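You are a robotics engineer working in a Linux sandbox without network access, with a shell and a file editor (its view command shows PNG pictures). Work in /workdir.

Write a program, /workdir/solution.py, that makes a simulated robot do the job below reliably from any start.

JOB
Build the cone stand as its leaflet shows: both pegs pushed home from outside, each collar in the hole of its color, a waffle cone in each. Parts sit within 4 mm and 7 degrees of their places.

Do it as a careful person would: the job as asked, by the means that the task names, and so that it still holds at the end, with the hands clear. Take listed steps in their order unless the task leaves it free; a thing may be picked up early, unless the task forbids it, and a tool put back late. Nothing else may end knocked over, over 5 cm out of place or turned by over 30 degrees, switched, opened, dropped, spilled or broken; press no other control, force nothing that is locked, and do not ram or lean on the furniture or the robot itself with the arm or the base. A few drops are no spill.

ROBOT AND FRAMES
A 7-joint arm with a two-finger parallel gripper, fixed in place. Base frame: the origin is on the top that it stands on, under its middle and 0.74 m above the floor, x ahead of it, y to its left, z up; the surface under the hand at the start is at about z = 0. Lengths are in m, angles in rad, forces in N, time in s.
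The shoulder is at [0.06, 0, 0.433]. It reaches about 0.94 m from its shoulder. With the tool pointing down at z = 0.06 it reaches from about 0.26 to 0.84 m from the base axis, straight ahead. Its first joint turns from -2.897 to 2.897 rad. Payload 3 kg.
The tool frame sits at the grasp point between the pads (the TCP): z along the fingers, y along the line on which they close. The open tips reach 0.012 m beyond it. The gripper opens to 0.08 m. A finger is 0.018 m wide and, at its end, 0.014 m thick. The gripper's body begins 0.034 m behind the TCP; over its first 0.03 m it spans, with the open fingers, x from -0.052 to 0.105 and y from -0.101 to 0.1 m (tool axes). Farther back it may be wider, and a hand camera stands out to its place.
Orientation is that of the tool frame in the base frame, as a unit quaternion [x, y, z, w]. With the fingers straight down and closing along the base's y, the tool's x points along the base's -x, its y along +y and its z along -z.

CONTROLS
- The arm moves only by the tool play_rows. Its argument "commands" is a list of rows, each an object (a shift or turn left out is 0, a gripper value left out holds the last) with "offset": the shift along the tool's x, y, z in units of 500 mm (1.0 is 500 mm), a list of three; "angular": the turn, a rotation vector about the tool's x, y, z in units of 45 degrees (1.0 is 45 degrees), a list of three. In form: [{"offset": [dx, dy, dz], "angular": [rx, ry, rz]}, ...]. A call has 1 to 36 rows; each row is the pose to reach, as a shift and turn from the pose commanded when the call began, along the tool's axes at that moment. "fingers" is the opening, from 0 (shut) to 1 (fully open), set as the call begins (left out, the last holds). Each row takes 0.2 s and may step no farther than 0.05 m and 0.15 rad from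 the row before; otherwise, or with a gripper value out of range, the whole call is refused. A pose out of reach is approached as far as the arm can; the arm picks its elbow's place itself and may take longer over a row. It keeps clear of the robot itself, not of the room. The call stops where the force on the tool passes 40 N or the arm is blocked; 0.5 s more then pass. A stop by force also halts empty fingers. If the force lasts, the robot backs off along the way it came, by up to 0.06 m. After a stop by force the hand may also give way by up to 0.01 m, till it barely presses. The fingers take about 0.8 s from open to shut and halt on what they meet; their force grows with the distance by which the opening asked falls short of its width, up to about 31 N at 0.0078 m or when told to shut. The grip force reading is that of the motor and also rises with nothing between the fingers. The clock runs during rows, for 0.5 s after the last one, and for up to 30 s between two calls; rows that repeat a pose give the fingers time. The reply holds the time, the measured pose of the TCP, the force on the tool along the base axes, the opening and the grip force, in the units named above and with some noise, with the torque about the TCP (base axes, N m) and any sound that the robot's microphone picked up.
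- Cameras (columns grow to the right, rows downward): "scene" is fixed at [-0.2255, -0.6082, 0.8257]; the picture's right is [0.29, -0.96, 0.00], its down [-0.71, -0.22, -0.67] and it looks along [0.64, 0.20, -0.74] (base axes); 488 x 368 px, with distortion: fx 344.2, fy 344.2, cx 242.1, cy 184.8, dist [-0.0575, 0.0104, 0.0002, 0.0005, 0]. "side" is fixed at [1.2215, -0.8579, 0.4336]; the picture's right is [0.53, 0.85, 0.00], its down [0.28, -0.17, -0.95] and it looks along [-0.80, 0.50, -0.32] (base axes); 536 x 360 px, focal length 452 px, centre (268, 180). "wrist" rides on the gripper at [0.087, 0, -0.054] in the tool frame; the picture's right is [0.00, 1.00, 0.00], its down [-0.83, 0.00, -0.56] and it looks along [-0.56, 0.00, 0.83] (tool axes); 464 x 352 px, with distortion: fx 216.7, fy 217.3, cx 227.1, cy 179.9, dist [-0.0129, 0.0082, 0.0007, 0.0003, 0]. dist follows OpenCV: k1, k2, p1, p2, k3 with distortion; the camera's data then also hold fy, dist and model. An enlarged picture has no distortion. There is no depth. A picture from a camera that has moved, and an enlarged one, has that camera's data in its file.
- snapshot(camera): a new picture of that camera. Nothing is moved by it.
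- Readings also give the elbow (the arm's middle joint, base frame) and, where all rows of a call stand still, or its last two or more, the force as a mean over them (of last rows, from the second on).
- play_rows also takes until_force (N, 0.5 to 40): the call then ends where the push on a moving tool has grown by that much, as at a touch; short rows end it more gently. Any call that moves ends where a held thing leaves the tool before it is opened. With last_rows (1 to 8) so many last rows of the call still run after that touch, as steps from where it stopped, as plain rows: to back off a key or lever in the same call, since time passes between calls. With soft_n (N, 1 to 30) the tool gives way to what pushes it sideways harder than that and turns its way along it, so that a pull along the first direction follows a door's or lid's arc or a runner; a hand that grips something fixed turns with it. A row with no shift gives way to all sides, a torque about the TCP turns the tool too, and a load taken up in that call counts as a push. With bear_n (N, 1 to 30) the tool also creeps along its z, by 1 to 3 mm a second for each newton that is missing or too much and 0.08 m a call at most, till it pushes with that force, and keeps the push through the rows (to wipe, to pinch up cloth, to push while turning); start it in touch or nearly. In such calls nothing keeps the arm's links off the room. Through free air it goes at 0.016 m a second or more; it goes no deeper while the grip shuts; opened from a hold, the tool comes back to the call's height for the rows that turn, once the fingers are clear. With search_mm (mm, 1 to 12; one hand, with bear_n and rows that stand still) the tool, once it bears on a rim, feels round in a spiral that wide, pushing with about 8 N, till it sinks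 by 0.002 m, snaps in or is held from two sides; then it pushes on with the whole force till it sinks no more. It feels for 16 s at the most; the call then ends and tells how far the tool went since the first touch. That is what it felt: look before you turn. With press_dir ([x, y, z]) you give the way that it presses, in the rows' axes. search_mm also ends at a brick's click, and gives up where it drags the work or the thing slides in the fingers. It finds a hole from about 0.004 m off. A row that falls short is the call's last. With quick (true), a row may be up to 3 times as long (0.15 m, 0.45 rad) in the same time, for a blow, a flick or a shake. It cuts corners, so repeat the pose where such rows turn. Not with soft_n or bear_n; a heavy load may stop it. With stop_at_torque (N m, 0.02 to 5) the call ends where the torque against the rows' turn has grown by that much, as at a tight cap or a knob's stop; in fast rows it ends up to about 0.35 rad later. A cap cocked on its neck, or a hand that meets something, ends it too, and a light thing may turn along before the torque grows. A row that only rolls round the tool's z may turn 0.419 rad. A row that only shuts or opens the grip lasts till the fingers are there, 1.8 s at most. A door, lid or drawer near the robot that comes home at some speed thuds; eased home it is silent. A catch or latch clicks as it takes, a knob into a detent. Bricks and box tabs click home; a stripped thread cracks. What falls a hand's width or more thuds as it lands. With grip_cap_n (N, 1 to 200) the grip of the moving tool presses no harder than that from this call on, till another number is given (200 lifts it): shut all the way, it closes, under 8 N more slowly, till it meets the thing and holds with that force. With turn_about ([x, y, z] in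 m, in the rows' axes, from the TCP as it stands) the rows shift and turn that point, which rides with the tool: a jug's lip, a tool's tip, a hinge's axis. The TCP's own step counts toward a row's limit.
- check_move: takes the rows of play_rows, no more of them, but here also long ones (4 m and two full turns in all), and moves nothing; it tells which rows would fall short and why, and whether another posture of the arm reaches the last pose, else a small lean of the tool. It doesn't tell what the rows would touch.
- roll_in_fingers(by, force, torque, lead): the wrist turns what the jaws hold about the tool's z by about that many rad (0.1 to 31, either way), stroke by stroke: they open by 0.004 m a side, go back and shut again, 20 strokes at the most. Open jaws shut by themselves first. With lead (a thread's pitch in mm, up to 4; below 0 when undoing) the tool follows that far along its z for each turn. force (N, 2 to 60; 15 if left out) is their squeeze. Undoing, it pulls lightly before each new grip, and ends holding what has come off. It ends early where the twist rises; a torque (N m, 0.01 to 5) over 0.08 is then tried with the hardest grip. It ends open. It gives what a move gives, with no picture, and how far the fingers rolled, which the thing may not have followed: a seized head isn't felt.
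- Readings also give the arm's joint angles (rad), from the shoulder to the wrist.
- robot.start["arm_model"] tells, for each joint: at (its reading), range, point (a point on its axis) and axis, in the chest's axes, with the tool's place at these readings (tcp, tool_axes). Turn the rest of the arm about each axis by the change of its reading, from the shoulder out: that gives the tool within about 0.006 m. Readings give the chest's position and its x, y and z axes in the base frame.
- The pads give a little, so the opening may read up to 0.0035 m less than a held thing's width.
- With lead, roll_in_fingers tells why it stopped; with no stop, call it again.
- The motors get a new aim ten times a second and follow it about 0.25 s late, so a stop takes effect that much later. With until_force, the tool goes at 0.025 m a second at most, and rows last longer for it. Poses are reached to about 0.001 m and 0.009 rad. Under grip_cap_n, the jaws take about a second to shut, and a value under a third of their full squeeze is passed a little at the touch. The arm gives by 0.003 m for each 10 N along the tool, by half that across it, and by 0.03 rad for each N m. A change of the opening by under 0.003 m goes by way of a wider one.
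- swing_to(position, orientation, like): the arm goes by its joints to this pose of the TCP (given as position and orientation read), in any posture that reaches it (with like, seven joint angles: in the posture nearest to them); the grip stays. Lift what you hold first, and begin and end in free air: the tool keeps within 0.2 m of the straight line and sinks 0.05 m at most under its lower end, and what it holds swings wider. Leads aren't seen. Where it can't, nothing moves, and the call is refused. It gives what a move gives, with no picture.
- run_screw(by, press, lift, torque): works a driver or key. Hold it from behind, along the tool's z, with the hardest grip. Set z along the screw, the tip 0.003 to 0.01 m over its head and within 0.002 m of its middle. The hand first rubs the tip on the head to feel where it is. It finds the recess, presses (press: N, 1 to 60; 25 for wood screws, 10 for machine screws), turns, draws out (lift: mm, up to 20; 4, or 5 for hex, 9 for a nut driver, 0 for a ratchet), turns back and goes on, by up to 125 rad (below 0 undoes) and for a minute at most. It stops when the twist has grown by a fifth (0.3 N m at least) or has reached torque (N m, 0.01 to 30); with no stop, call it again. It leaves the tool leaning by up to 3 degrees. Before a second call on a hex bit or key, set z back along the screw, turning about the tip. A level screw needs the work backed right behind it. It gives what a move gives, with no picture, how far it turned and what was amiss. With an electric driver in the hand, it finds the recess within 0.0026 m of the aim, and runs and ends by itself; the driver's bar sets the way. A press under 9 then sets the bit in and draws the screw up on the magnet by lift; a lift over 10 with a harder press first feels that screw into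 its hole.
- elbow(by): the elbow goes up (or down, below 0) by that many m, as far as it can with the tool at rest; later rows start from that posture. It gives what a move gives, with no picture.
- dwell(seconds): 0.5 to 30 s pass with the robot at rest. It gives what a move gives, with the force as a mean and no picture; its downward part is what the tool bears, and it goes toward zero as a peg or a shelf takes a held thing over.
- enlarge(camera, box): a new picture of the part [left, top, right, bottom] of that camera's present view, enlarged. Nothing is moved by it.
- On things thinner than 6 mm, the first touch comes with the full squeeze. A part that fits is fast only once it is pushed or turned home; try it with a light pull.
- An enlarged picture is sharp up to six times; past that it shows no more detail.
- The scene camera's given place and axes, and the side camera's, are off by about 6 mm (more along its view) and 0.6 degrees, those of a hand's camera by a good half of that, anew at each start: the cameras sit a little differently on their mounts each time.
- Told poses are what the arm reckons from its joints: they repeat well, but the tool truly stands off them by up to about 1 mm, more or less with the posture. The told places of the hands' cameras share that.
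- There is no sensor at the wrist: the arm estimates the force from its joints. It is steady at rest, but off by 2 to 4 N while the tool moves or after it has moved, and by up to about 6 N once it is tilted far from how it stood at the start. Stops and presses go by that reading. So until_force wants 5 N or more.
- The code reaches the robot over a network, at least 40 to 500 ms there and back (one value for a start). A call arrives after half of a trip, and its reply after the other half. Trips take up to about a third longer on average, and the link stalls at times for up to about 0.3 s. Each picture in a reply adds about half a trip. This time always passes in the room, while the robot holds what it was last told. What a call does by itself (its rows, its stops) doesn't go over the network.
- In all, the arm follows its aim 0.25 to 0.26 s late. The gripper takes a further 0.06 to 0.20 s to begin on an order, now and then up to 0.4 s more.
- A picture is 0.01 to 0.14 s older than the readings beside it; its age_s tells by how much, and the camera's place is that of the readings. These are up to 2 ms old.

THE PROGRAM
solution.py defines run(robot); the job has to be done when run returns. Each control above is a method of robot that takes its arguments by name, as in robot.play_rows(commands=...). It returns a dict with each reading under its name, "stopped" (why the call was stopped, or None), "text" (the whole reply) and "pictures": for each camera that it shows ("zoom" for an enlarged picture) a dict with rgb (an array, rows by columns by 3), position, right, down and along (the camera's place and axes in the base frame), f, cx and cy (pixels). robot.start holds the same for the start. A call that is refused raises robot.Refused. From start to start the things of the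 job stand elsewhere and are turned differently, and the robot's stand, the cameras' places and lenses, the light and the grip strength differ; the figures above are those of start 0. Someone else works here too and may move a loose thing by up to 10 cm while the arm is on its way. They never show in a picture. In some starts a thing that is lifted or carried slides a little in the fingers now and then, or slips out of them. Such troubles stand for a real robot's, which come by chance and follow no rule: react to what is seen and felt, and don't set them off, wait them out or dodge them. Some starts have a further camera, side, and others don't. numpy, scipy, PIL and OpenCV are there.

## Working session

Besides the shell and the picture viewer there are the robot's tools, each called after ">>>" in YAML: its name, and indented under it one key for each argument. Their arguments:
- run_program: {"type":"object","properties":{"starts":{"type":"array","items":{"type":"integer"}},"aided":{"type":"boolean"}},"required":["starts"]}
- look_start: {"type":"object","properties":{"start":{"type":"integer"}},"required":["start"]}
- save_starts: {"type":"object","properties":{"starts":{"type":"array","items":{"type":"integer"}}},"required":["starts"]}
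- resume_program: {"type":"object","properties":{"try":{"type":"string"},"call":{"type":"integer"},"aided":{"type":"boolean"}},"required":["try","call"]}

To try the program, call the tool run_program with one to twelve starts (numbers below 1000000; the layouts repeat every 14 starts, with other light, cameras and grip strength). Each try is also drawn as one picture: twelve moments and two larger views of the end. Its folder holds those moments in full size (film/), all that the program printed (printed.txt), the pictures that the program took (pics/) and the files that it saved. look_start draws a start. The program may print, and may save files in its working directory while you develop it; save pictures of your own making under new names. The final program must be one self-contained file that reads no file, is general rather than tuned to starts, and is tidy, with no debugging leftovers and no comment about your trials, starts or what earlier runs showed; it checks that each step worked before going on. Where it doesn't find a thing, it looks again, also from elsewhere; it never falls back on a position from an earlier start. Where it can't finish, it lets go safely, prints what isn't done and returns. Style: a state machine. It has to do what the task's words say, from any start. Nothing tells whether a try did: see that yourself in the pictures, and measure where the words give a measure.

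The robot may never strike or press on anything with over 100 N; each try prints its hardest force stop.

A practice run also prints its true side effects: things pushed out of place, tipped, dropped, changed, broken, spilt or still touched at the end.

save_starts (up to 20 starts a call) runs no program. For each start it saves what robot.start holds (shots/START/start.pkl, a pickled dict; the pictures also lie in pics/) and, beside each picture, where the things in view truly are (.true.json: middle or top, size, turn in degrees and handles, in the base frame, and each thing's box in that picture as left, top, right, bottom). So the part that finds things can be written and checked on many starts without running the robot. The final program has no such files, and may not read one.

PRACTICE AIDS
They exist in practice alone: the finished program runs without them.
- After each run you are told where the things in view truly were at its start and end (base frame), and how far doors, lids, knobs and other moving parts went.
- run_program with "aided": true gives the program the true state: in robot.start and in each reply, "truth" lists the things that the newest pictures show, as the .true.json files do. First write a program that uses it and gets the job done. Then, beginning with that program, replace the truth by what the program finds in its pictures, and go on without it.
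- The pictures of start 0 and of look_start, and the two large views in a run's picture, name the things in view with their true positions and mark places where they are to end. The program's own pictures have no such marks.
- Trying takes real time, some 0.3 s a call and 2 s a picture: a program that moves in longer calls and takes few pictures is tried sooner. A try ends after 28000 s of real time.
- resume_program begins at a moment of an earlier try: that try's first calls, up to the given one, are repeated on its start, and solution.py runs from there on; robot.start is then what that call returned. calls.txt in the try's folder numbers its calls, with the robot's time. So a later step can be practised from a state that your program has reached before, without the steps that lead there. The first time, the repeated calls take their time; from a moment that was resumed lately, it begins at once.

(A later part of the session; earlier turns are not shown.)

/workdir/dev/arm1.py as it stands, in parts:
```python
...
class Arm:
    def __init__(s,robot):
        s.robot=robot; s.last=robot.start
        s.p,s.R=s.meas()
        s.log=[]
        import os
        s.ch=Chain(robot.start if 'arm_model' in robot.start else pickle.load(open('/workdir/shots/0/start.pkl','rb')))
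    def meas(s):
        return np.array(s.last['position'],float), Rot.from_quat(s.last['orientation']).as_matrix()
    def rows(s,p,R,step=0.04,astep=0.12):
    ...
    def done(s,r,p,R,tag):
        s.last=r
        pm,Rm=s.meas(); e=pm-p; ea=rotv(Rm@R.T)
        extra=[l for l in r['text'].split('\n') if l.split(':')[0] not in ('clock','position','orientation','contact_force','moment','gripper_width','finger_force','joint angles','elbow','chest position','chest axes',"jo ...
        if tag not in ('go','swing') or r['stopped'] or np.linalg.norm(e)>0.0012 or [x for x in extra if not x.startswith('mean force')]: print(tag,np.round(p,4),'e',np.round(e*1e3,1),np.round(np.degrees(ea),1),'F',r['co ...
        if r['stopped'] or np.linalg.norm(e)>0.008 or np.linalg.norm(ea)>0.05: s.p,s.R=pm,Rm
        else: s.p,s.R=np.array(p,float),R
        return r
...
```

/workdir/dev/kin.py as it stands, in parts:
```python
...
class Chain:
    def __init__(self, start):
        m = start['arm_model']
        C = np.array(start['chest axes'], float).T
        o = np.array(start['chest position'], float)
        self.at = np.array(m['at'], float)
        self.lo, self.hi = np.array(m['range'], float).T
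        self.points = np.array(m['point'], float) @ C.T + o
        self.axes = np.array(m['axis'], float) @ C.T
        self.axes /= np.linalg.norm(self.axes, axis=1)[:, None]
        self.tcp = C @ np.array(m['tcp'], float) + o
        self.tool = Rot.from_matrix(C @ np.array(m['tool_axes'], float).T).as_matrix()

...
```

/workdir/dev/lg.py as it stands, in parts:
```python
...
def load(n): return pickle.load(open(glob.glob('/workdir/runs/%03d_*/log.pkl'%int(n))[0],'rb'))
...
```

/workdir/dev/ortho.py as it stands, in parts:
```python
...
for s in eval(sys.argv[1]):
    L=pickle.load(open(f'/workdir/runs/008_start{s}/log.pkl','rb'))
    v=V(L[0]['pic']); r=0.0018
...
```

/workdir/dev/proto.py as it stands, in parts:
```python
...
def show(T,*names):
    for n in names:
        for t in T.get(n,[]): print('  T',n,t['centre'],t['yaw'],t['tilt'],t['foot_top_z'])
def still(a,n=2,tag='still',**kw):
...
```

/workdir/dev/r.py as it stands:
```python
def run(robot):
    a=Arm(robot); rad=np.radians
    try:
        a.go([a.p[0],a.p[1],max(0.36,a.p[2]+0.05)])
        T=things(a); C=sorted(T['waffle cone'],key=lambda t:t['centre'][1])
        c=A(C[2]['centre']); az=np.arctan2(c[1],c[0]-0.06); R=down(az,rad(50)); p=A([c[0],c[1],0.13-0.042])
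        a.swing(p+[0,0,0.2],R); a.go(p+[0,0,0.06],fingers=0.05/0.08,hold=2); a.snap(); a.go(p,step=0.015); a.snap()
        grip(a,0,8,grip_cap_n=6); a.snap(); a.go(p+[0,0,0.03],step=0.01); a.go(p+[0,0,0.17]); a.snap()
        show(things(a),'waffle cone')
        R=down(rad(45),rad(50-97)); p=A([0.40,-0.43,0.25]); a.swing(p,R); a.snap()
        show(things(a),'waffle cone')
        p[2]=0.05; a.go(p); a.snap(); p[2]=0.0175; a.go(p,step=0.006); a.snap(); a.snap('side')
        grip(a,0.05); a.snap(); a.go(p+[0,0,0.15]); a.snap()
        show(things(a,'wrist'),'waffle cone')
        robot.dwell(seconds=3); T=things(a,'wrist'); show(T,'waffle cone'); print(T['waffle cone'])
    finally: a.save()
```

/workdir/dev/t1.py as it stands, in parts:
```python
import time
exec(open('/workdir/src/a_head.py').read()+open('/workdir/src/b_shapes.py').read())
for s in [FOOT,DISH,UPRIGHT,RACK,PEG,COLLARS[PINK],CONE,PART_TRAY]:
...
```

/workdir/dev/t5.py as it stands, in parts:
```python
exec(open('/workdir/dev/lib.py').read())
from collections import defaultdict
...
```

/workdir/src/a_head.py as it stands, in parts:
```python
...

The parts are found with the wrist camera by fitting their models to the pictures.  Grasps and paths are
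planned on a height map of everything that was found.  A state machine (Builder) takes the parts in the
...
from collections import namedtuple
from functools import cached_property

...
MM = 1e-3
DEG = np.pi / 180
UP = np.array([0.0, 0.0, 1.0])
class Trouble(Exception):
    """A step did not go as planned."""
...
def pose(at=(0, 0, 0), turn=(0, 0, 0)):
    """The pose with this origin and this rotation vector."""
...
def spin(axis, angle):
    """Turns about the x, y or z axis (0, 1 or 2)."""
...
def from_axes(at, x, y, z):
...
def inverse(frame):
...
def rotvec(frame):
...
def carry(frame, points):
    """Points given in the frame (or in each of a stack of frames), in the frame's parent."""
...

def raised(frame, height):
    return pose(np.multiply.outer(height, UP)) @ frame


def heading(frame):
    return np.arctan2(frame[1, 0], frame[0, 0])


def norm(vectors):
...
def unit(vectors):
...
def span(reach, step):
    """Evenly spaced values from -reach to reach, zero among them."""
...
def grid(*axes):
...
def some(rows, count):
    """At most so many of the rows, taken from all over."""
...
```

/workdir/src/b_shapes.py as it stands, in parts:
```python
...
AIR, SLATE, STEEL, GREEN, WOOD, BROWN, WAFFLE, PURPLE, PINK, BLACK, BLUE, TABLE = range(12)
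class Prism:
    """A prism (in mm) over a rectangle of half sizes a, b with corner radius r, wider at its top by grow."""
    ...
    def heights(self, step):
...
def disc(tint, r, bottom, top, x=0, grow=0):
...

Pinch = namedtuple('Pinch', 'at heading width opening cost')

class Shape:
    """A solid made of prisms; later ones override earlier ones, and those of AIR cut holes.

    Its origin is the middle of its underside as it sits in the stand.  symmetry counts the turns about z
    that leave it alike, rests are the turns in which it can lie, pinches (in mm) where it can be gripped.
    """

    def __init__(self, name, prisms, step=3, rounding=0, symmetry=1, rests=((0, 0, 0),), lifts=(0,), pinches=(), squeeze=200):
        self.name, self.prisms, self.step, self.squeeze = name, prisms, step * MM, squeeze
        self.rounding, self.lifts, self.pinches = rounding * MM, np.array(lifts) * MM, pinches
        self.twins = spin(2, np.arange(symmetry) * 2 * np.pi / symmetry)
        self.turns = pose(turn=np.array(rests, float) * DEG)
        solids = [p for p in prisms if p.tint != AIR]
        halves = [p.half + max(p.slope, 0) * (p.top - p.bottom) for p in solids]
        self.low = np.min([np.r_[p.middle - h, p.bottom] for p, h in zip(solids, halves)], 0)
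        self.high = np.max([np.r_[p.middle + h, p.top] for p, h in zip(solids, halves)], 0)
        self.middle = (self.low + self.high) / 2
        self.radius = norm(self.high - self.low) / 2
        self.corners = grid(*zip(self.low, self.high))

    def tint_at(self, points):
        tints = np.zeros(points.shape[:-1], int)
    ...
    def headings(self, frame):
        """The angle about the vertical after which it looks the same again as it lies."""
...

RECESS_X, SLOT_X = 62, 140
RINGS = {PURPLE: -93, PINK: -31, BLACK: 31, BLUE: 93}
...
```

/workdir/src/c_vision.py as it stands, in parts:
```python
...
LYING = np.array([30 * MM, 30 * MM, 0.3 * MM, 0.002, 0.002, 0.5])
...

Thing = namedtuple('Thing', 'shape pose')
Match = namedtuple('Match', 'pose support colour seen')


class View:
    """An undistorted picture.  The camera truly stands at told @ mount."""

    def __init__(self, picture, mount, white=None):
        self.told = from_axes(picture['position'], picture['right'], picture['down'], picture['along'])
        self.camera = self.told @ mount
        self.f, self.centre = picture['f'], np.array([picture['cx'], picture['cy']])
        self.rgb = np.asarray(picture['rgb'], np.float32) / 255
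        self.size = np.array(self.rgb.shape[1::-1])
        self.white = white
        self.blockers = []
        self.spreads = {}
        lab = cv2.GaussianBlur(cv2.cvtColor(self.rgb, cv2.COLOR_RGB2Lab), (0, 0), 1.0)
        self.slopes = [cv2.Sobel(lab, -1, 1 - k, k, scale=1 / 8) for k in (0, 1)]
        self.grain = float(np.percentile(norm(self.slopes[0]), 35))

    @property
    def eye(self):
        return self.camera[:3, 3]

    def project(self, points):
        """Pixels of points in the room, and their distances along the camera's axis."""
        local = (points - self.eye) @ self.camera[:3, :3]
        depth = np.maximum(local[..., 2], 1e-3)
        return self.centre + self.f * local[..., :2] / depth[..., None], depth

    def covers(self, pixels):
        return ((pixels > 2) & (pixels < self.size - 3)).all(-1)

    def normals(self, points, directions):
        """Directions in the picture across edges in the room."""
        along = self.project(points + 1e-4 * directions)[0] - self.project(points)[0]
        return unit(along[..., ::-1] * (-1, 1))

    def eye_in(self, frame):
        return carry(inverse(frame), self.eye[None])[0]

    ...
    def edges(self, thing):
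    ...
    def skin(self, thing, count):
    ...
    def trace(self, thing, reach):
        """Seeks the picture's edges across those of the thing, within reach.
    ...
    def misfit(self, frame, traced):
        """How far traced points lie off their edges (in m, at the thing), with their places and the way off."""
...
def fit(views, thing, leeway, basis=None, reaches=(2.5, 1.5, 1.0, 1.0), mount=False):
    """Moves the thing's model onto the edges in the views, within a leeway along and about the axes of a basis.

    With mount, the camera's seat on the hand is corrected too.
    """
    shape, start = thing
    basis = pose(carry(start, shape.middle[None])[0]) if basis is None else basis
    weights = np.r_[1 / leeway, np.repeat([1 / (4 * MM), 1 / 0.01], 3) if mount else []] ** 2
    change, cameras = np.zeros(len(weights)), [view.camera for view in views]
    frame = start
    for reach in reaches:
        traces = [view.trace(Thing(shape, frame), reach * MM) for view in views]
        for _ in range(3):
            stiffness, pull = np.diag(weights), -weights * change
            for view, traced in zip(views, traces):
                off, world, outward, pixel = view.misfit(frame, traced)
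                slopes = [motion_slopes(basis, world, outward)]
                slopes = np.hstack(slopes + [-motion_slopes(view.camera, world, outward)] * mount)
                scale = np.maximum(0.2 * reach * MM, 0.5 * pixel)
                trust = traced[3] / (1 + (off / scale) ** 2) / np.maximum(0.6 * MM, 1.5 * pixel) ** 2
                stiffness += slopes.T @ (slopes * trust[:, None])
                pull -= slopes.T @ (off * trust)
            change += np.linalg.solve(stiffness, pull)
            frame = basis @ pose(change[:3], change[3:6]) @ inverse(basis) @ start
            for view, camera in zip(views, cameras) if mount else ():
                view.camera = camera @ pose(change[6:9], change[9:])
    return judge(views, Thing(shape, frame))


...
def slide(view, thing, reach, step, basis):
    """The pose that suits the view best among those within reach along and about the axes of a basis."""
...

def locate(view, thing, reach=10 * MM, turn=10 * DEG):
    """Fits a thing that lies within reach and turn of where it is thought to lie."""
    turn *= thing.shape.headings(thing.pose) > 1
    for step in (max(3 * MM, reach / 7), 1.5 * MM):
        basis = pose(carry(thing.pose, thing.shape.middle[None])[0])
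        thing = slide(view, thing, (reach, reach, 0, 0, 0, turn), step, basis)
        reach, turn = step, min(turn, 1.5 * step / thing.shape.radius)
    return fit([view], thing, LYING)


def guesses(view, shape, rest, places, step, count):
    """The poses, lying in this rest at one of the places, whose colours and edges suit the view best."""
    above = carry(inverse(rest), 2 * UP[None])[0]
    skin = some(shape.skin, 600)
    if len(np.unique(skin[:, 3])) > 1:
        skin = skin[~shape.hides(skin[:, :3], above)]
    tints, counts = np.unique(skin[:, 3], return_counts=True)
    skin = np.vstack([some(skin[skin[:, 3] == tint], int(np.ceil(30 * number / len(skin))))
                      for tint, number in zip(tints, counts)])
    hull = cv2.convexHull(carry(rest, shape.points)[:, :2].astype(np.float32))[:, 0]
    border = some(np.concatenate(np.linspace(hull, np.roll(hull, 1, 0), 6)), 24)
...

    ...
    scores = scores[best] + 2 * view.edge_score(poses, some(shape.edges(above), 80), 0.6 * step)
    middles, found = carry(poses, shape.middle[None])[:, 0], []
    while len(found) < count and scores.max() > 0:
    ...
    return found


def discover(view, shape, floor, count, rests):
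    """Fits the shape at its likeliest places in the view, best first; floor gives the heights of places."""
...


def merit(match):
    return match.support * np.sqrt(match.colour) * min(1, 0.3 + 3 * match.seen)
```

View /workdir/tmp/a.png

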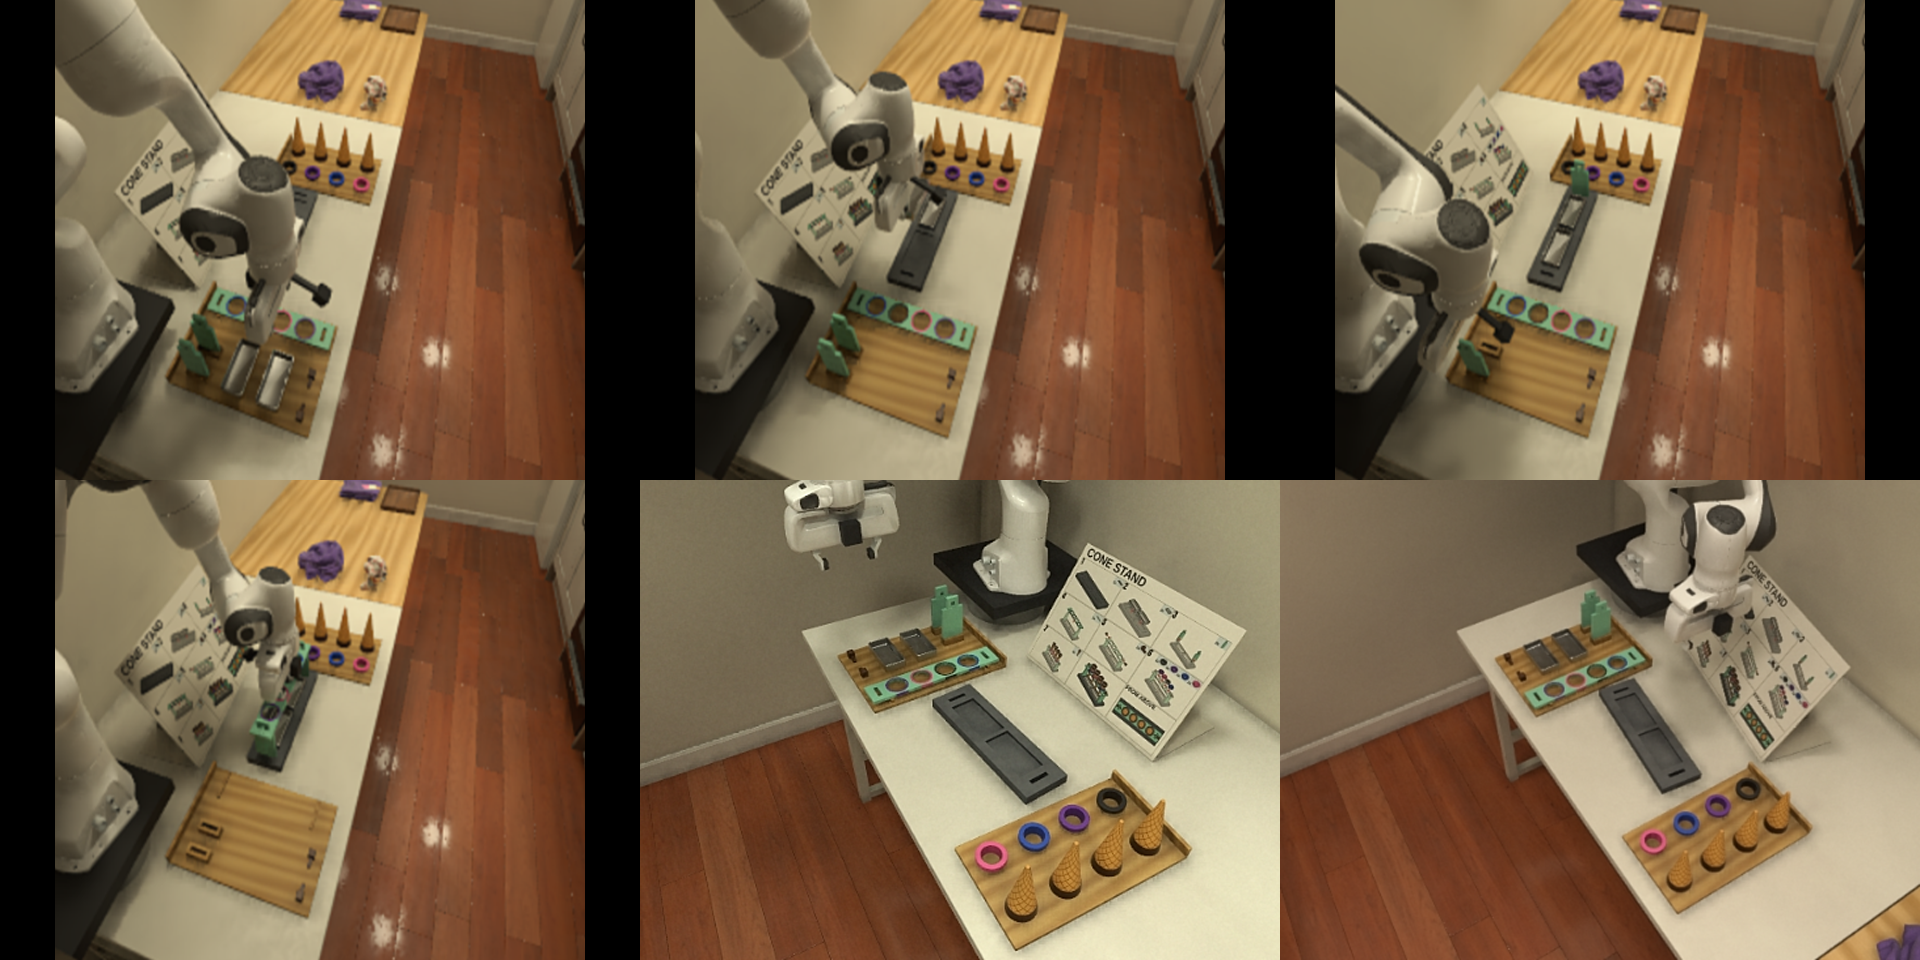

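```bash
cd /workdir; python3 - <<'E'
s=open('src/a_head.py').read()
s=s.replace("from functools import cached_property","from functools import cached_property, lru_cache")
s=s.replace('''def raised(frame, height):''','''def apart(first, second):
    """The distance and the angle between two poses."""
    step = inverse(first) @ second
    return norm(step[..., :3, 3]), norm(rotvec(step))


def between(first, second, shares):
    """Poses on the straight way from the first to the second."""
    step = inverse(first) @ second
    return first @ pose(np.outer(shares, step[:3, 3]), np.outer(shares, rotvec(step)))


def eased(steps):
    """Shares of a way that start and end gently, none longer than one of so many even steps."""
    shares = np.linspace(0, 1, int(1.5 * steps) + 3)[1:]
    return shares ** 2 * (3 - 2 * shares)


def raised(frame, height):''')
s=s.replace('''def heading(frame):
    return np.arctan2(frame[1, 0], frame[0, 0])''','''def heading(frame):
    return np.arctan2(frame[..., 1, 0] - frame[..., 0, 1], frame[..., 0, 0] + frame[..., 1, 1])''')
open('src/a_head.py','w').write(s)

s=open('src/b_shapes.py').read()
s=s.replace("Pinch = namedtuple('Pinch', 'at heading width opening cost')","Pinch = namedtuple('Pinch', 'at axis width cost')")
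s=s.replace('''    Its origin is the middle of its underside as it sits in the stand.  symmetry counts the turns about z
    that leave it alike, rests are the turns in which it can lie, pinches (in mm) where it can be gripped.
    """

    def __init__(self, name, prisms, step=3, rounding=0, symmetry=1, rests=((0, 0, 0),), lifts=(0,), pinches=(), squeeze=200):
        self.name, self.prisms, self.step, self.squeeze = name, prisms, step * MM, squeeze
        self.rounding, self.lifts, self.pinches = rounding * MM, np.array(lifts) * MM, pinches
''','''    Its origin is the middle of its underside as it sits in the stand.  symmetry counts the turns about z
    that leave it alike.  rests are the turns (in degrees) in which it can lie, the usual one first, and lift
    is its height over the tray as it is laid out.  Pinches tell where, along which axis and across what
    width it can be gripped, and squeeze how hard.
    """

    def __init__(self, prisms, step=3, rounding=0, symmetry=1, rests=((0, 0, 0),), lift=0, pinches=(), squeeze=200):
        self.prisms, self.pinches, self.squeeze = prisms, pinches, squeeze
        self.step, self.rounding, self.lift = step * MM, rounding * MM, lift * MM
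        self.round = symmetry > 2
''')
i=s.index("RECESS_X, SLOT_X")
s=s[:i]+'''Thing = namedtuple('Thing', 'shape pose')


def middle(thing):
    return carry(thing.pose, thing.shape.middle[None])[..., 0, :]


def aligned(thing, frame):
    """Of the poses in which the thing looks as it does now, the nearest to the frame."""
    if thing.shape.round:
        return thing.pose @ spin(2, heading(inverse(thing.pose) @ frame))
    twins = thing.pose @ thing.shape.twins
    return twins[apart(twins, frame)[1].argmin()]


def deviation(thing, frame):
    """How far the thing is shifted and turned from lying in the frame."""
    return norm(middle(thing) - middle(Thing(thing.shape, frame))), apart(aligned(thing, frame), frame)[1]


RECESS_X, SLOT_X = 62, 140
RINGS = {PURPLE: -93, PINK: -31, BLACK: 31, BLUE: 93}
COLOUR_NAMES = {PURPLE: 'purple', PINK: 'pink', BLACK: 'black', BLUE: 'blue'}
BOTH = (-1, 1)

FOOT = Shape([Prism(SLATE, 165, 50, 0, 24)]
             + [Prism(AIR, 57.4, 28.4, 16, 24, x=s * RECESS_X) for s in BOTH]
             + [Prism(AIR, 4.6, 20.7, 6, 24, x=s * SLOT_X) for s in BOTH], step=4, symmetry=2)

DISH = Shape([Prism(STEEL, 56, 27, 0, 22, r=6.5), Prism(AIR, 53.2, 24.2, 2.7, 22, r=4)],
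             rounding=1.2, symmetry=2, rests=((0, 0, 0), (180, 0, 0), (90, 0, 0), (0, 90, 0)),
             pinches=(Pinch((54.6, 0, 21), 0, 2.8, 0), Pinch((0, 25.6, 21), 1, 2.8, 1), Pinch((0, 0, 11), 1, 54, 2),
                      Pinch((0, 10, 11), 2, 22, 3), Pinch((30, 0, 11), 1, 54, 3)))

UPRIGHT = Shape([Prism(GREEN, 2, 18, 0, 2, grow=2), Prism(GREEN, 4, 20, 2, 18), Prism(GREEN, 4, 28, 18, 100),
                 Prism(GREEN, 4, 15, 100, 128), Prism(GREEN, 4, 15, 128, 130, grow=-2), Prism(AIR, 4, 4.6, 108, 117.4)],
                step=2, symmetry=2, rests=((0, 0, 0), (0, 90, 0)), lift=0.7,
                pinches=(Pinch((0, 0, 116), 0, 8, 0), Pinch((0, 0, 116), 1, 30, 2), Pinch((0, 0, 85), 1, 56, 2)))

RACK = Shape([Prism(GREEN, 162, 29, 0, 8)]
             + [disc(tint, 26.2, 7.5, 8, x=x) for tint, x in RINGS.items()]
             + [disc(AIR, 22.3, 0, 8, x=x) for x in RINGS.values()]
             + [Prism(AIR, 4.8, 15.8, 0, 8, x=s * SLOT_X) for s in BOTH], step=4, rounding=0.3, lift=8,
             pinches=(Pinch((0, 0, 6), 0, 19, 0), Pinch((0, 0, 6), 1, 58, 1)))

PEG = Shape([Prism(BROWN, 8, 8, 0, 18, x=-10), Prism(BROWN, 10, 4.1, 0, 8.2, x=8)], step=1.2, rounding=0.7,
            rests=((0, 0, 0), (90, 0, 0), (-90, 0, 0), (180, 0, 0), (0, -90, 0)),
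            pinches=(Pinch((-14, 0, 9), 1, 16, 0), Pinch((-10, 0, 9), 1, 16, 1), Pinch((-10, 0, 9), 2, 18, 1)))

COLLARS = {tint: Shape([disc(tint, 21.5, 0, 7.5), disc(tint, 26.4, 7.5, 18), disc(AIR, 15, 0, 18, grow=3.4)],
                       step=2, rounding=0.3, symmetry=24, rests=((0, 0, 0), (180, 0, 0), (0, 90, 0)),
                       pinches=(Pinch((0, 0, 13), 1, 53, 0), Pinch((0, 22, 13), 1, 9, 2)))
           for tint in RINGS}

CONE = Shape([disc(WAFFLE, 3.4, 0, 102, grow=19.2), disc(BROWN, 22.7, 102, 120, grow=3.4),
              disc(AIR, 3, 10, 120, grow=20.5)],
             step=2, symmetry=24, rests=((0, 180, 0), (0, 79.3, 0)), squeeze=6,
             pinches=(Pinch((0, 0, 42), 1, 25, 0), Pinch((0, 0, 106), 1, 49, 0)))

PART_TRAY = Shape([Prism(WOOD, 119.5, 172, 0, 10), Prism(WOOD, 119.5, 4, 10, 34, y=168)]
                  + [Prism(WOOD, 35, 3.5, 10, 18, x=80, y=s * 124 - 5.5) for s in BOTH]
                  + [Prism(WOOD, 12, 29, 10, 27, x=x, y=105.5) for x in (-85, -30)], step=6)
CONE_TRAY = Shape([Prism(WOOD, 100, 172, 0, 10), Prism(WOOD, 100, 4, 10, 34, y=168)], step=6)
TRAY_TOP = 10 * MM


def fingers(narrow, wide, margin=0):
    """The room (in the tool frame) that the fingers sweep between two openings, with a margin in mm."""
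    inner, outer = narrow / MM / 2, wide / MM / 2
    return [Prism(BLACK, x + margin, (outer - inner + thick) / 2 + margin, back, front,
                  y=s * ((outer + inner + thick) / 2 + set_back))
            for s in BOTH for x, thick, set_back, back, front in ((9, 14.5, 0, -8, 12), (10.5, 21, 4, -34, -8))]


def palm(margin=0):
    """The gripper's body and its camera."""
    blocks = ((21, 102, -60, -34, 0), (31, 102, -140, -60, 0), (17, 18, -81, -43, -36),
              (19, 15, -83, -47, 91), (30, 7, -98, -68, 50))
    return [Prism(BLACK, a + margin, b + margin, back - margin, front + margin, x=x) for a, b, back, front, x in blocks]


def cloud(prisms, step):
    return np.vstack([rows[:, :3] for p in prisms for rows in (p.edges(step), p.skin(step))])
'''
open('src/b_shapes.py','w').write(s)

s=open('src/c_vision.py').read()
s=s.replace("Thing = namedtuple('Thing', 'shape pose')\n","")
s=s.replace("pose(carry(start, shape.middle[None])[0]) if basis is None","pose(middle(thing)) if basis is None")
i=s.index("def locate("); j=s.index("def guesses(")
s=s[:i]+'''def narrow_down(view, thing, reach, basis):
    """Seeks the thing coarsely, then finely, within reach along and about the axes of a basis."""
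    reach = np.array(reach, float)
    for step in (max(3 * MM, reach[:3].max() / 7), 1.5 * MM):
        thing = slide(view, thing, reach, step, basis)
        reach = np.minimum(reach, step * np.repeat([1, 1.5 / thing.shape.radius], 3))
    return thing


def locate(view, thing, reach, turn):
    """Fits a thing that lies within reach and turn of where it is thought to lie."""
    turn *= thing.shape.headings(thing.pose) > 1
    return fit([view], narrow_down(view, thing, (reach, reach, 0, 0, 0, turn), pose(middle(thing))), LYING)


'''+s[j:]
s=s.replace("middles, found = carry(poses, shape.middle[None])[:, 0], []","middles, found = middle(Thing(shape, poses)), []")
i=s.index("def discover("); j=s.index("def merit(")
s=s[:i]+'''def discover(view, shape, rest, floor, count):
    """Fits the shape, lying in this rest, at its likeliest places in the view; floor gives the heights of places."""
    step = np.clip(shape.radius / 10, 4 * MM, 12 * MM)
    places = floor(view.eye[:2] + grid(span(0.7, step), span(0.7, step)))
    places = places[view.covers(view.project(places)[0])]
    return [locate(view, Thing(shape, guess), 1.5 * step, min(0.3, 1.5 * step / shape.radius))
            for guess in (guesses(view, shape, rest, places, step, count) if len(places) else ())]


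'''+s[j:]
s=s.replace('''        self.told = from_axes(picture['position'], picture['right'], picture['down'], picture['along'])
''','''        self.told = told_pose(picture)
''')
s=s.replace('''class View:''','''def told_pose(picture):
    return from_axes(picture['position'], picture['right'], picture['down'], picture['along'])


def table_white(rgb):
    """The colour of the table, from a picture that shows much of it."""
    pixels = rgb.reshape(-1, 3)[::7]
    low, high = np.percentile(pixels.min(1), (60, 90))
    return np.median(pixels[(pixels.min(1) >= low) & (pixels.min(1) <= high)], 0)


class View:''')
s=s.replace("        self.white = white\n","        self.white = table_white(self.rgb) if white is None else white\n")
open('src/c_vision.py','w').write(s)
E
cat > src/d_arm.py <<'E'
# ---------------------------------------------------------------- the arm

DOWN = spin(1, np.pi)
FULL_OPENING = 80 * MM


class Chain:
    """The arm's kinematics, for stacks of postures."""

    USUAL = np.array([0, 0.2, 0, 2.2, 0, 0.8, -0.8])
    BALL = 60 * MM * unit(grid((-1, 0, 1), (-1, 0, 1), (-1, -0.4, 0)))

    def __init__(self, start):
        model = start['arm_model']
        axes = unit(np.array(model['axis']))
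        across = unit(np.cross(axes, (0.3, 0.5, 0.8)))
        frames = [from_axes(at, x, np.cross(z, x), z) for at, x, z in zip(model['point'], across, axes)]
        frames.append(from_axes(model['tcp'], *model['tool_axes']))
        self.links = inverse(np.array([np.eye(4)] + frames[:-1])) @ frames
        self.links[0] = from_axes(start['chest position'], *start['chest axes']) @ self.links[0]
        self.at = np.array(model['at'])
        self.low, self.high = np.array(model['range']).T
        self.low[3] = max(self.low[3], 0.5)  # the elbow is never stretched

    def frames(self, joints):
        """The frames of the seven joints (their z is the axis) and of the tool."""
        frames = np.empty((8, len(joints), 4, 4))
        frames[0] = self.links[0]
        for k, angle in enumerate((joints - self.at).T[..., None]):
            x, y, cosine, sine = frames[k, ..., 0].copy(), frames[k, ..., 1].copy(), np.cos(angle), np.sin(angle)
            frames[k, ..., 0], frames[k, ..., 1] = cosine * x + sine * y, cosine * y - sine * x
            frames[k + 1] = (frames[k].reshape(-1, 4) @ self.links[k + 1]).reshape(-1, 4, 4)
        return frames

    def bulk(self, frames):
        """Points on the underside of the wrist and the forearm."""
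        wrist, flange = frames[4, :, :3, 3], frames[6, :, :3, 3]
        forearm, bracket, ahead = frames[4:7, :, :3, 2]
        centres = [wrist + out * bracket - back * forearm
                   for out, back in ((0, 0), (0.075, 0), (0.075, 0.09), (0.05, 0.18), (0, 0.27))]
        centres += [flange - back * ahead for back in (0.03, 0.11)]
        return (np.stack(centres, 1)[:, :, None] + self.BALL).reshape(len(wrist), -1, 3)

    def solve(self, tools):
        """Elbow-up postures for tool poses, and how awkward each is (infinite where there is none)."""
        joints = np.tile(self.USUAL, (len(tools), 1))
        joints[:, 0] = np.arctan2(*(tools - self.links[0])[:, 1::-1, 3].T)
        joints[:, 6] += heading(inverse(self.frames(joints)[7]) @ tools)
        unsolved = np.arange(len(tools))
        for _ in range(25):
            frames, goals = self.frames(joints[unsolved]), tools[unsolved]
            turn = np.cross(frames[7, :, :3, :3], goals[:, :3, :3], axis=1).sum(2) / 2
            error = np.c_[(goals - frames[7])[:, :3, 3], 0.3 * turn]
            axes = frames[:7, :, :3, 2] * (np.arange(7) != 2)[:, None, None]
            slopes = np.dstack([np.cross(axes, (frames[7] - frames[:7])[..., :3, 3]), 0.3 * axes]).swapaxes(0, 1)
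            change = (slopes @ np.linalg.solve(slopes.swapaxes(1, 2) @ slopes + 2e-4 * np.eye(6), error[..., None]))[..., 0]
            joints[unsolved] += change / np.maximum(1, np.abs(change).max(1, keepdims=True) / 0.35)
            unsolved = unsolved[norm(error) > 1 * MM]
            if not len(unsolved):
                break
        centre = (self.low[6] + self.high[6]) / 2
        joints[:, 6] = (joints[:, 6] - centre + np.pi) % (2 * np.pi) + centre - np.pi
        room = np.minimum(joints - self.low, self.high - joints)
        awkward = (np.maximum(0.4 - room, 0) ** 2).sum(1) * 25 + 0.3 * joints[:, 4] ** 2 + 0.03 * (joints[:, 6] - centre) ** 2
        awkward[room.min(1) < 0.1] = awkward[unsolved] = np.inf
        return joints, awkward


class Arm:
    """Moves the tool and takes pictures.  Poses are kept in the frame in which the camera's place is told."""

    def __init__(self, robot):
        self.robot, self.chain = robot, Chain(robot.start)
        self.drift = np.zeros(3)
        self.note(robot.start)
        self.lens = robot.start['pictures']['wrist']
        self.seat = inverse(self.tool) @ told_pose(self.lens)
        self.pairs = []

    def note(self, reply):
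        self.reading = pose(reply['position'], Rotation.from_quat(reply['orientation']).as_rotvec())
        self.tool = pose(self.drift) @ self.reading
        self.joints, self.width = np.array(reply['joint angles']), reply['gripper_width']
        self.stopped = reply['stopped']

    def reconcile(self):
        """Parts the camera's seat on the hand from the small offset between readings and pictures."""
        readings, cameras = np.array(self.pairs).swapaxes(0, 1)
        rows = [np.c_[reading[:3, :3], np.eye(3)] for reading in readings] + [np.eye(6)[3:] * 0.2]
        found = np.linalg.lstsq(np.vstack(rows), np.r_[(cameras - readings)[:, :3, 3].ravel(), 0, 0, 0], rcond=None)[0]
        turn = Rotation.from_matrix((inverse(readings) @ cameras)[:, :3, :3]).mean().as_rotvec()
        self.seat, self.drift = pose(found[:3], turn), found[3:]

    def photograph(self, points):
        """An enlarged picture of the wrist camera that takes in the points."""
        local = carry(inverse(self.tool @ self.seat), points)
        size = np.array(np.shape(self.lens['rgb'])[1::-1])
        pixels = (self.lens['cx'], self.lens['cy']) + self.lens['f'] * local[:, :2] / np.maximum(local[:, 2:], 0.01)
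        low, high = np.clip([pixels.min(0), pixels.max(0)], 0, size)
        half = size * max(((high - low) / size).max(), 1 / 6) / 2
        centre = np.clip((low + high) / 2, half, size - half)
        box = np.round(np.r_[centre - half, centre + half]).astype(int).tolist()
        picture = self.robot.enlarge(camera='wrist', box=box)['pictures']['zoom']
        self.pairs.append((self.reading, told_pose(picture)))
        self.tool = told_pose(picture) @ inverse(self.seat)
        return picture

    def follow(self, tools, **options):
        """Runs through the poses, till it is stopped."""
        for part in np.array_split(tools, np.ceil(len(tools) / 28)):
            rows = [{'offset': (step[:3, 3] / 0.5).tolist(), 'angular': (rotvec(step) / (45 * DEG)).tolist()}
                    for step in inverse(self.tool) @ part]
            self.note(self.robot.play_rows(commands=rows + rows[-1:], **options))
            if self.stopped:
                return

    def line(self, first, second, step):
        distance, angle = apart(first, second)
        return between(first, second, eased(max(distance / step, angle / 0.1)))

    def sweep(self, tools, **options):
        """Runs through poses in free air."""
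        self.follow(tools, **options)
        if self.stopped:
            raise Trouble(f'the arm was stopped ({self.stopped})')

    def glide(self, tool, step=15 * MM, **options):
        self.sweep(self.line(self.tool, tool, step), **options)

    def feel(self, tool, force):
        """Goes slowly and straight toward a pose, till it meets this force; tells how far it stayed from it."""
        distance, angle = apart(self.tool, tool)
        count = int(max(distance / (4 * MM), angle / 0.03)) + 1
        self.follow(between(self.tool, tool, (np.arange(count) + 1) / count), until_force=force)
        return apart(self.tool, tool)[0]

    def stay(self, rows, **options):
        self.note(self.robot.play_rows(commands=[{'offset': [0, 0, 0]}] * rows, **options))

    def swing(self, tool, joints):
        try:
            self.note(self.robot.swing_to(position=(tool[:3, 3] - self.drift).tolist(), like=joints.tolist(),
                                          orientation=Rotation.from_matrix(tool[:3, :3]).as_quat().tolist()))
        except self.robot.Refused as refusal:
            raise Trouble(f'the arm cannot get there ({refusal})') from None


E
cat > src/e_plan.py <<'E'
# ---------------------------------------------------------------- planning

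SPARE = 14 * MM       # how much wider than a pinch the fingers open
TALLEST = 0.29        # of anything on the table, the leaflet included
LOOSE_TALLEST = 0.145
LEAFLET_LEAN = 20 * DEG
PALM_POINTS = cloud(palm(), 12 * MM)
PALM_POINTS = PALM_POINTS[(PALM_POINTS[:, 2] > -0.09) | (np.abs(PALM_POINTS[:, 1]) > 0.1)]

Grasps = namedtuple('Grasps', 'poses widths costs')
Move = namedtuple('Move', 'grasp width goal')


def grasps_of(shape):
    return pinch_grasps(tuple(shape.pinches), shape)


@lru_cache(None)
def pinch_grasps(pinches, shape):
    """Tool poses in the shape's frame at which both pads meet it and the rest of the hand clears it."""
    found = []
    for at, axis, width, cost in pinches:
        at, width = np.array(at) * MM, width * MM
        angle, flip, depth = grid(np.arange(72) * 5 * DEG, (0, np.pi), np.array([0, 2, 4, 6, 8.5, 12, 17]) * MM).T
        tools = pose(at, np.array([(0, 0, 90), (0, 0, 0), (90, 0, 0)])[axis] * DEG) @ spin(1, angle) @ spin(2, flip)
        tools = tools @ pose(np.outer(-depth, UP))
        near = shape.skin[norm(shape.skin[:, :3] - at) < width / 2 + 18 * MM, :3]
        near = near[np.abs(np.abs((near - at)[:, axis]) - width / 2) < 1.5 * MM]
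        x, y, z = np.moveaxis(carry(inverse(tools), near), -1, 0)
        touched = (np.abs(x) < 9 * MM) & (z > -8 * MM) & (z < 12 * MM)
        contact = np.minimum((touched & (y > 0)).sum(1), (touched & (y < 0)).sum(1))
        tools, contact = tools[contact > 0.15 * contact.max()], contact[contact > 0.15 * contact.max()]
        hand = Shape(fingers(width + 8 * MM, width + SPARE, 1) + palm(4))
        free = ~hand.tint_at(carry(inverse(tools), shape.points)).any(1)
        found.append((tools[free], np.full(free.sum(), width), cost + 2 * (1 - contact[free] / contact.max())))
    return Grasps(*map(np.concatenate, zip(*found)))


class Relief:
    """A height map of the things on the table, with a sloping wall for the leaflet behind the trays."""

    CELL = 2 * MM

    def __init__(self, things, back):
        self.maps = {}
        if back is None:
            self.corner, self.heights = np.zeros(2), np.full((1, 1), TALLEST, np.float32)
            return
        self.corner = back[:2, 3] - 0.7
        self.heights = np.zeros((700, 700), np.float32)
        x, y = np.meshgrid(*[np.arange(700) * self.CELL - 0.7] * 2, indexing='ij')
        along, behind = (x * back[0, k] + y * back[1, k] for k in (0, 1))
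        self.heights[:] = np.clip(behind / np.tan(LEAFLET_LEAN), 0, TALLEST) * (np.abs(along) < 0.33)
        for shape, frame in things:
            points = carry(frame, shape.skin[:, :3])
            np.maximum.at(self.heights, self.cells(points), points[:, 2].astype(np.float32))

    def cells(self, points):
        return tuple(np.clip(((points[..., k] - self.corner[k]) / self.CELL).astype(int), 0, len(self.heights) - 1)
                     for k in (0, 1))

    def under(self, points, margin=0):
        """The greatest height within a margin round each point."""
        if margin not in self.maps:
            cells = round(margin / self.CELL)
            square = cv2.dilate(self.heights, np.ones((3, 3), np.uint8), iterations=(cells + 1) // 2)
            self.maps[margin] = cv2.dilate(square, cv2.getStructuringElement(cv2.MORPH_CROSS, (3, 3)), iterations=cells // 2)
        return self.maps[margin][self.cells(points)]

    def gap(self, points, margin=0):
        """How high each set of points stands over what is within a margin round it."""
        return (points[..., 2] - self.under(points, margin)).min(-1)

    def gaps(self, frames, points, margin=0):
        return np.concatenate([self.gap(carry(part, points), margin)
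                               for part in np.array_split(frames, 1 + len(frames) // 200)])


class Planner:
    """Chooses grasps, paths and places to look from."""

    def __init__(self, chain, relief):
        self.chain, self.relief = chain, relief

    def postures(self, tools):
        joints, costs = self.chain.solve(tools)
        room = self.relief.gap(self.chain.bulk(self.chain.frames(joints)), 14 * MM)
        return joints, np.where(room > 10 * MM, costs, np.inf)

    def hand_costs(self, grasps, frames, slack):
        """For each grasp and each pose of the thing, how ill the hand stands; slack (0 to 1) gives up margins."""
        upward = frames[:, 2, :3] @ grasps.poses[:, :3, :3]
        tilt = np.arccos(np.clip(-upward[..., 2], -1, 1))
        costs = (tilt / (30 * DEG)) ** 2 + 30 * upward[..., 1] ** 2
        costs[(tilt > (58 + 10 * slack) * DEG) | (np.abs(upward[..., 1]) > 0.14 + 0.1 * slack)] = np.inf
        for width in np.unique(grasps.widths):
            tests = ((cloud(fingers(width, width + SPARE, -1.5 * slack), 5 * MM), 0, (1.5 - 2 * slack) * MM, np.inf),
                     (PALM_POINTS[::9], 6 * MM, (5 - 3 * slack) * MM, np.inf),
                     (PALM_POINTS, 6 * MM, (5 - 3 * slack) * MM, np.inf),
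                     (PALM_POINTS[::3], 14 * MM, 12 * MM, 0.7))
            for points, margin, least, penalty in tests:
                grasp, frame = np.nonzero(np.isfinite(costs) & (grasps.widths == width)[:, None])
                tight = self.relief.gaps(frames[frame] @ grasps.poses[grasp], points, margin) < least
                costs[grasp[tight], frame[tight]] += penalty
        return costs

    def add_postures(self, costs, grasps, frames):
        grasp, frame = np.nonzero(np.isfinite(costs))
        if len(grasp):
            costs[grasp, frame] += self.postures(frames[frame] @ grasps.poses[grasp])[1]
        return costs

    def transfers(self, shape, sources, goals):
        """For each grasp the best source to take the thing from, and the whole cost of bringing it to each goal."""
        grasps = grasps_of(shape)
        picks = self.hand_costs(grasps, sources, 0) + grasps.costs[:, None]
        drops = np.full((len(picks), len(goals)), np.inf)
        usable = np.isfinite(picks.min(1))
        drops[usable] = self.hand_costs(Grasps(*(field[usable] for field in grasps)), goals, 0)
        picks[np.isinf(drops.min(1))] = np.inf
        picks = self.add_postures(picks, grasps, sources)
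        return picks.argmin(1), self.add_postures(drops + picks.min(1)[:, None], grasps, goals)

    @staticmethod
    def best_move(shape, twins, costs, goals):
        """The grasp, in the frame of the thing as it lies, and the goal for that frame."""
        if not costs.size or np.isinf(costs.min()):
            return None
        grasp, goal = np.unravel_index(costs.argmin(), costs.shape)
        twin, grasps = shape.twins[twins[grasp]], grasps_of(shape)
        return Move(twin @ grasps.poses[grasp], grasps.widths[grasp], goals[goal] @ inverse(twin))

    def direct(self, thing, goal):
        goals = goal @ thing.shape.twins
        return self.best_move(thing.shape, *self.transfers(thing.shape, thing.pose @ thing.shape.twins, goals), goals)

    def detour(self, thing, goal, spots):
        """A move to one of the spots, from which a new grasp can take the thing on to the goal."""
        shape = thing.shape
        frames = (spots[:, None] @ shape.twins).reshape(-1, 4, 4)
        onward = self.transfers(shape, goal @ shape.twins, frames)[1].reshape(-1, len(spots), len(shape.twins)).min((0, 2))
        onward = np.repeat(onward, len(shape.twins))
        frames, onward = raised(frames[np.isfinite(onward)], 3 * MM), onward[np.isfinite(onward)]
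        if not len(frames):
            return None
        twins, costs = self.transfers(shape, thing.pose @ shape.twins, frames)
        return self.best_move(shape, twins, costs + onward, frames)

    def put(self, move, goals):
        """The best of the goals for a thing that is already held, if any will do."""
        grasps = Grasps(move.grasp[None], np.array([move.width]), np.zeros(1))
        costs = self.add_postures(self.hand_costs(grasps, goals, 1), grasps, goals)[0]
        return goals[costs.argmin()] if np.isfinite(costs).any() else None

    def spots(self, shape, places, near):
        """Poses in which the shape can lie at some of the places, on level ground, in the open and near a point."""
        places = np.c_[places, self.relief.under(places)]
        merits = norm(places - near) + 3 * self.relief.under(places, 0.11)
        places = pose(places[np.argsort(merits)])
        points, spots = some(shape.points, 200), [np.empty((0, 4, 4))]
        for rest in shape.rests:
            period = shape.headings(rest)
            for turn in spin(2, np.arange(0, period - 1e-6, 30 * DEG)) @ rest:
                ground = carry(places @ turn, points)
                level = self.relief.under(ground, 14 * MM).max(1) - self.relief.under(ground).min(1) < 2 * MM
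                spots.append((places @ turn)[level][:3])
        return np.concatenate(spots)

    def outlook(self, target, distance, seat, joints, yaws, slant):
        """A tool pose from which the camera sees the target, clear of the fingers, from about this far and slant."""
        sight = seat @ spin(0, 11 * DEG)
        yaw, lean, extra = grid(yaws, slant + span(0.6, 0.15), np.arange(5) * 0.05).T
        cameras = pose(target) @ spin(2, yaw) @ spin(1, -lean) @ DOWN @ spin(2, np.pi / 2)
        tools = cameras @ pose(np.outer(-distance - extra, UP)) @ inverse(sight)
        postures, costs = self.postures(tools)
        costs += 8 * (lean - slant) ** 2 + 20 * extra + 0.03 * norm(postures - joints) ** 2
        costs[self.headroom(tools, self.chain.frames(postures), FULL_OPENING, None) < 0] = np.inf
        if np.isinf(costs.min()):
            raise Trouble('there is no place to look from')
        return tools[costs.argmin()]

    def headroom(self, tools, frames, opening, load):
        """How much lower the arm could safely pass through each pose, with a load (in the tool frame) or none."""
        hand = carry(tools, np.vstack([PALM_POINTS[::2], cloud(fingers(0, opening), 12 * MM)]))
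        links = self.chain.bulk(frames) + (tools - frames[7])[:, None, :3, 3]
        gaps = [self.relief.gap(points, 20 * MM) for points in (hand, links)]
        gaps.append(hand[..., 2].min(1) - LOOSE_TALLEST if load is None else
                    self.relief.gaps(tools @ load.pose, load.shape.points, 20 * MM))
        return np.min(gaps, 0) - 20 * MM

    def route(self, tool, joints, goal, posture, opening, load):
        """A straight and level way to above the goal, clear of everything, that turns as the joints allow."""
        steps = max(apart(tool, goal)[0] / (35 * MM), np.abs(posture - joints).sum() / 0.1 / 1.5)
        while True:
            shares = np.r_[0, eased(steps)][:, None]
            frames = self.chain.frames(joints + shares * (posture - joints))
            fixes = (rotvec(inverse(frames[7, 0]) @ tool), rotvec(inverse(frames[7, -1]) @ goal))
            tools = frames[7] @ pose(turn=fixes[0] + shares * (fixes[1] - fixes[0]))
            tools[:, :3, 3] = tool[:3, 3] + shares * (goal - tool)[:3, 3]
            if apart(tools[1:], tools[:-1])[1].max() <= 0.1:
                break
            steps = 1.2 * steps + 1
        tools[:, 2, 3] = (tools[:, 2, 3] - np.minimum(self.headroom(tools, frames, opening, load), 0)).max()
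        return tools


E
python3 - <<'E'
s=open('/workdir/src/e_plan.py').read()
s=s.replace('''def grasps_of(shape):
    return pinch_grasps(tuple(shape.pinches), shape)


@lru_cache(None)
def pinch_grasps(pinches, shape):''','''@lru_cache(None)
def grasps_of(shape):''').replace("for at, axis, width, cost in pinches:","for at, axis, width, cost in shape.pinches:")
open('/workdir/src/e_plan.py','w').write(s)
E
cat > dev/lib.py <<'E'
import pickle,glob,time,sys,os,json
sys.path.insert(0,'/workdir/dev')
from mont import mont
for _f in sorted(glob.glob('/workdir/src/*.py')): exec(compile(open(_f).read(),_f,'exec'))
np.set_printoptions(suppress=True,linewidth=200,precision=2)
NAMES={FOOT:'foot',DISH:'dish',UPRIGHT:'upright',PEG:'peg',RACK:'rack',CONE:'cone',PART_TRAY:'ptray',CONE_TRAY:'ctray',**{COLLARS[t]:COLOUR_NAMES[t] for t in RINGS}}
def L8(s): return pickle.load(open(f'/workdir/runs/008_start{s}/log.pkl','rb'))
def truth_things(s):
    T=json.load(open(f'/workdir/shots/{s%14}/pics/000_scene.true.json'))['things']
    for cam in ('side','wrist'):
        f=f'/workdir/shots/{s%14}/pics/000_{cam}.true.json'
        if os.path.exists(f):
            for t in json.load(open(f))['things']:
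                if not any(t['centre']==u['centre'] for u in T): T.append(t)
    out=[]; col=[PINK,BLUE,PURPLE,BLACK]
    for t in sorted(T,key=lambda t:(t['name'],t['centre'][1],t['centre'][0])):
        sh={'slate foot':FOOT,'drip dish':DISH,'upright':UPRIGHT,'locking peg':PEG,'cone rack':RACK,'waffle cone':CONE}.get(t['name'])
        if t['name']=='cone collar': sh=COLLARS[col.pop(0)]
        out.append(Thing(sh,pose(t['centre'][:2]+[t['foot_top_z'][0]],[0,0,t['yaw']*DEG])@sh.rests[0]))
    return out
def draw(view,things,scale=1,label=None,gain=1):
    im=cv2.resize((np.clip(view.rgb[...,::-1]*gain,0,1)*255).astype(np.uint8),None,fx=scale,fy=scale,interpolation=cv2.INTER_CUBIC)
    for th in things:
        tr=view.trace(th,1.0*MM); off,w,_,px=view.misfit(th.pose,tr); ok=tr[3]&(np.abs(off)<np.maximum(0.6*MM,1.2*px))
        for u,o in zip((view.project(w)[0]+0.5)*scale-0.5,ok):
            cv2.circle(im,(int(u[0]*16),int(u[1]*16)),11,(0,255,255) if o else (255,0,255),-1,cv2.LINE_AA,4)
    if label: cv2.putText(im,str(label),(3,14),0,0.5,(0,255,255),1)
    return im
NOMINAL=from_axes([0.087,0,-0.054],[0,1,0],[-0.8265,0,-0.563],[-0.563,0,0.8265])
E
cat > /tmp/v.py <<'E'
exec(open('/workdir/dev/lib.py').read())
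print(len(PALM_POINTS))
for sh in (DISH,UPRIGHT,RACK,PEG,COLLARS[BLUE],CONE):
    t=time.time(); g=grasps_of(sh); print(NAMES[sh],len(sh.points),dict(zip(*np.unique(g.widths*1e3,return_counts=True))),'%.1f'%(time.time()-t))
st=pickle.load(open('/workdir/shots/0/start.pkl','rb')); ch=Chain(st)
print(ch.frames(np.array([st['joint angles']]))[7,0],st['position'])
rng=np.random.default_rng(0); n=3000
T=pose(np.c_[rng.uniform(0.1,0.8,n),rng.uniform(-0.5,-0.2,n),rng.uniform(0,0.3,n)])@spin(2,rng.uniform(0,6.3,n))@spin(1,rng.uniform(-1,1,n))@DOWN
t=time.time(); q,c=ch.solve(T); print(time.time()-t,np.isfinite(c).mean(),np.max(apart(ch.frames(q)[7],T),axis=1,where=np.isfinite(c),initial=0)*1e3)
E
python3 /tmp/v.py
```

```text
1190
dish 698 {np.float64(2.8): np.int64(594), np.float64(22.0): np.int64(100), np.float64(54.0): np.int64(1198)} 1.8
upright 680 {np.float64(8.0): np.int64(586), np.float64(30.0): np.int64(628), np.float64(56.0): np.int64(518)} 0.8
rack 1614 {np.float64(19.0): np.int64(366), np.float64(58.0): np.int64(301)} 1.4
peg 118 {np.float64(16.0): np.int64(1936), np.float64(18.000000000000004): np.int64(1008)} 0.2
blue 324 {np.float64(9.000000000000002): np.int64(60), np.float64(53.0): np.int64(916)} 0.2
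cone 750 {np.float64(25.0): np.int64(306), np.float64(49.0): np.int64(626)} 0.6
[[-1.    0.    0.    0.49]
 [ 0.    1.   -0.   -0.12]
 [-0.   -0.   -1.    0.25]
 [ 0.    0.    0.    1.  ]] [0.4877, -0.1167, 0.2494]
0.08252525329589844 0.7363333333333333 [0.48 2.89]
```

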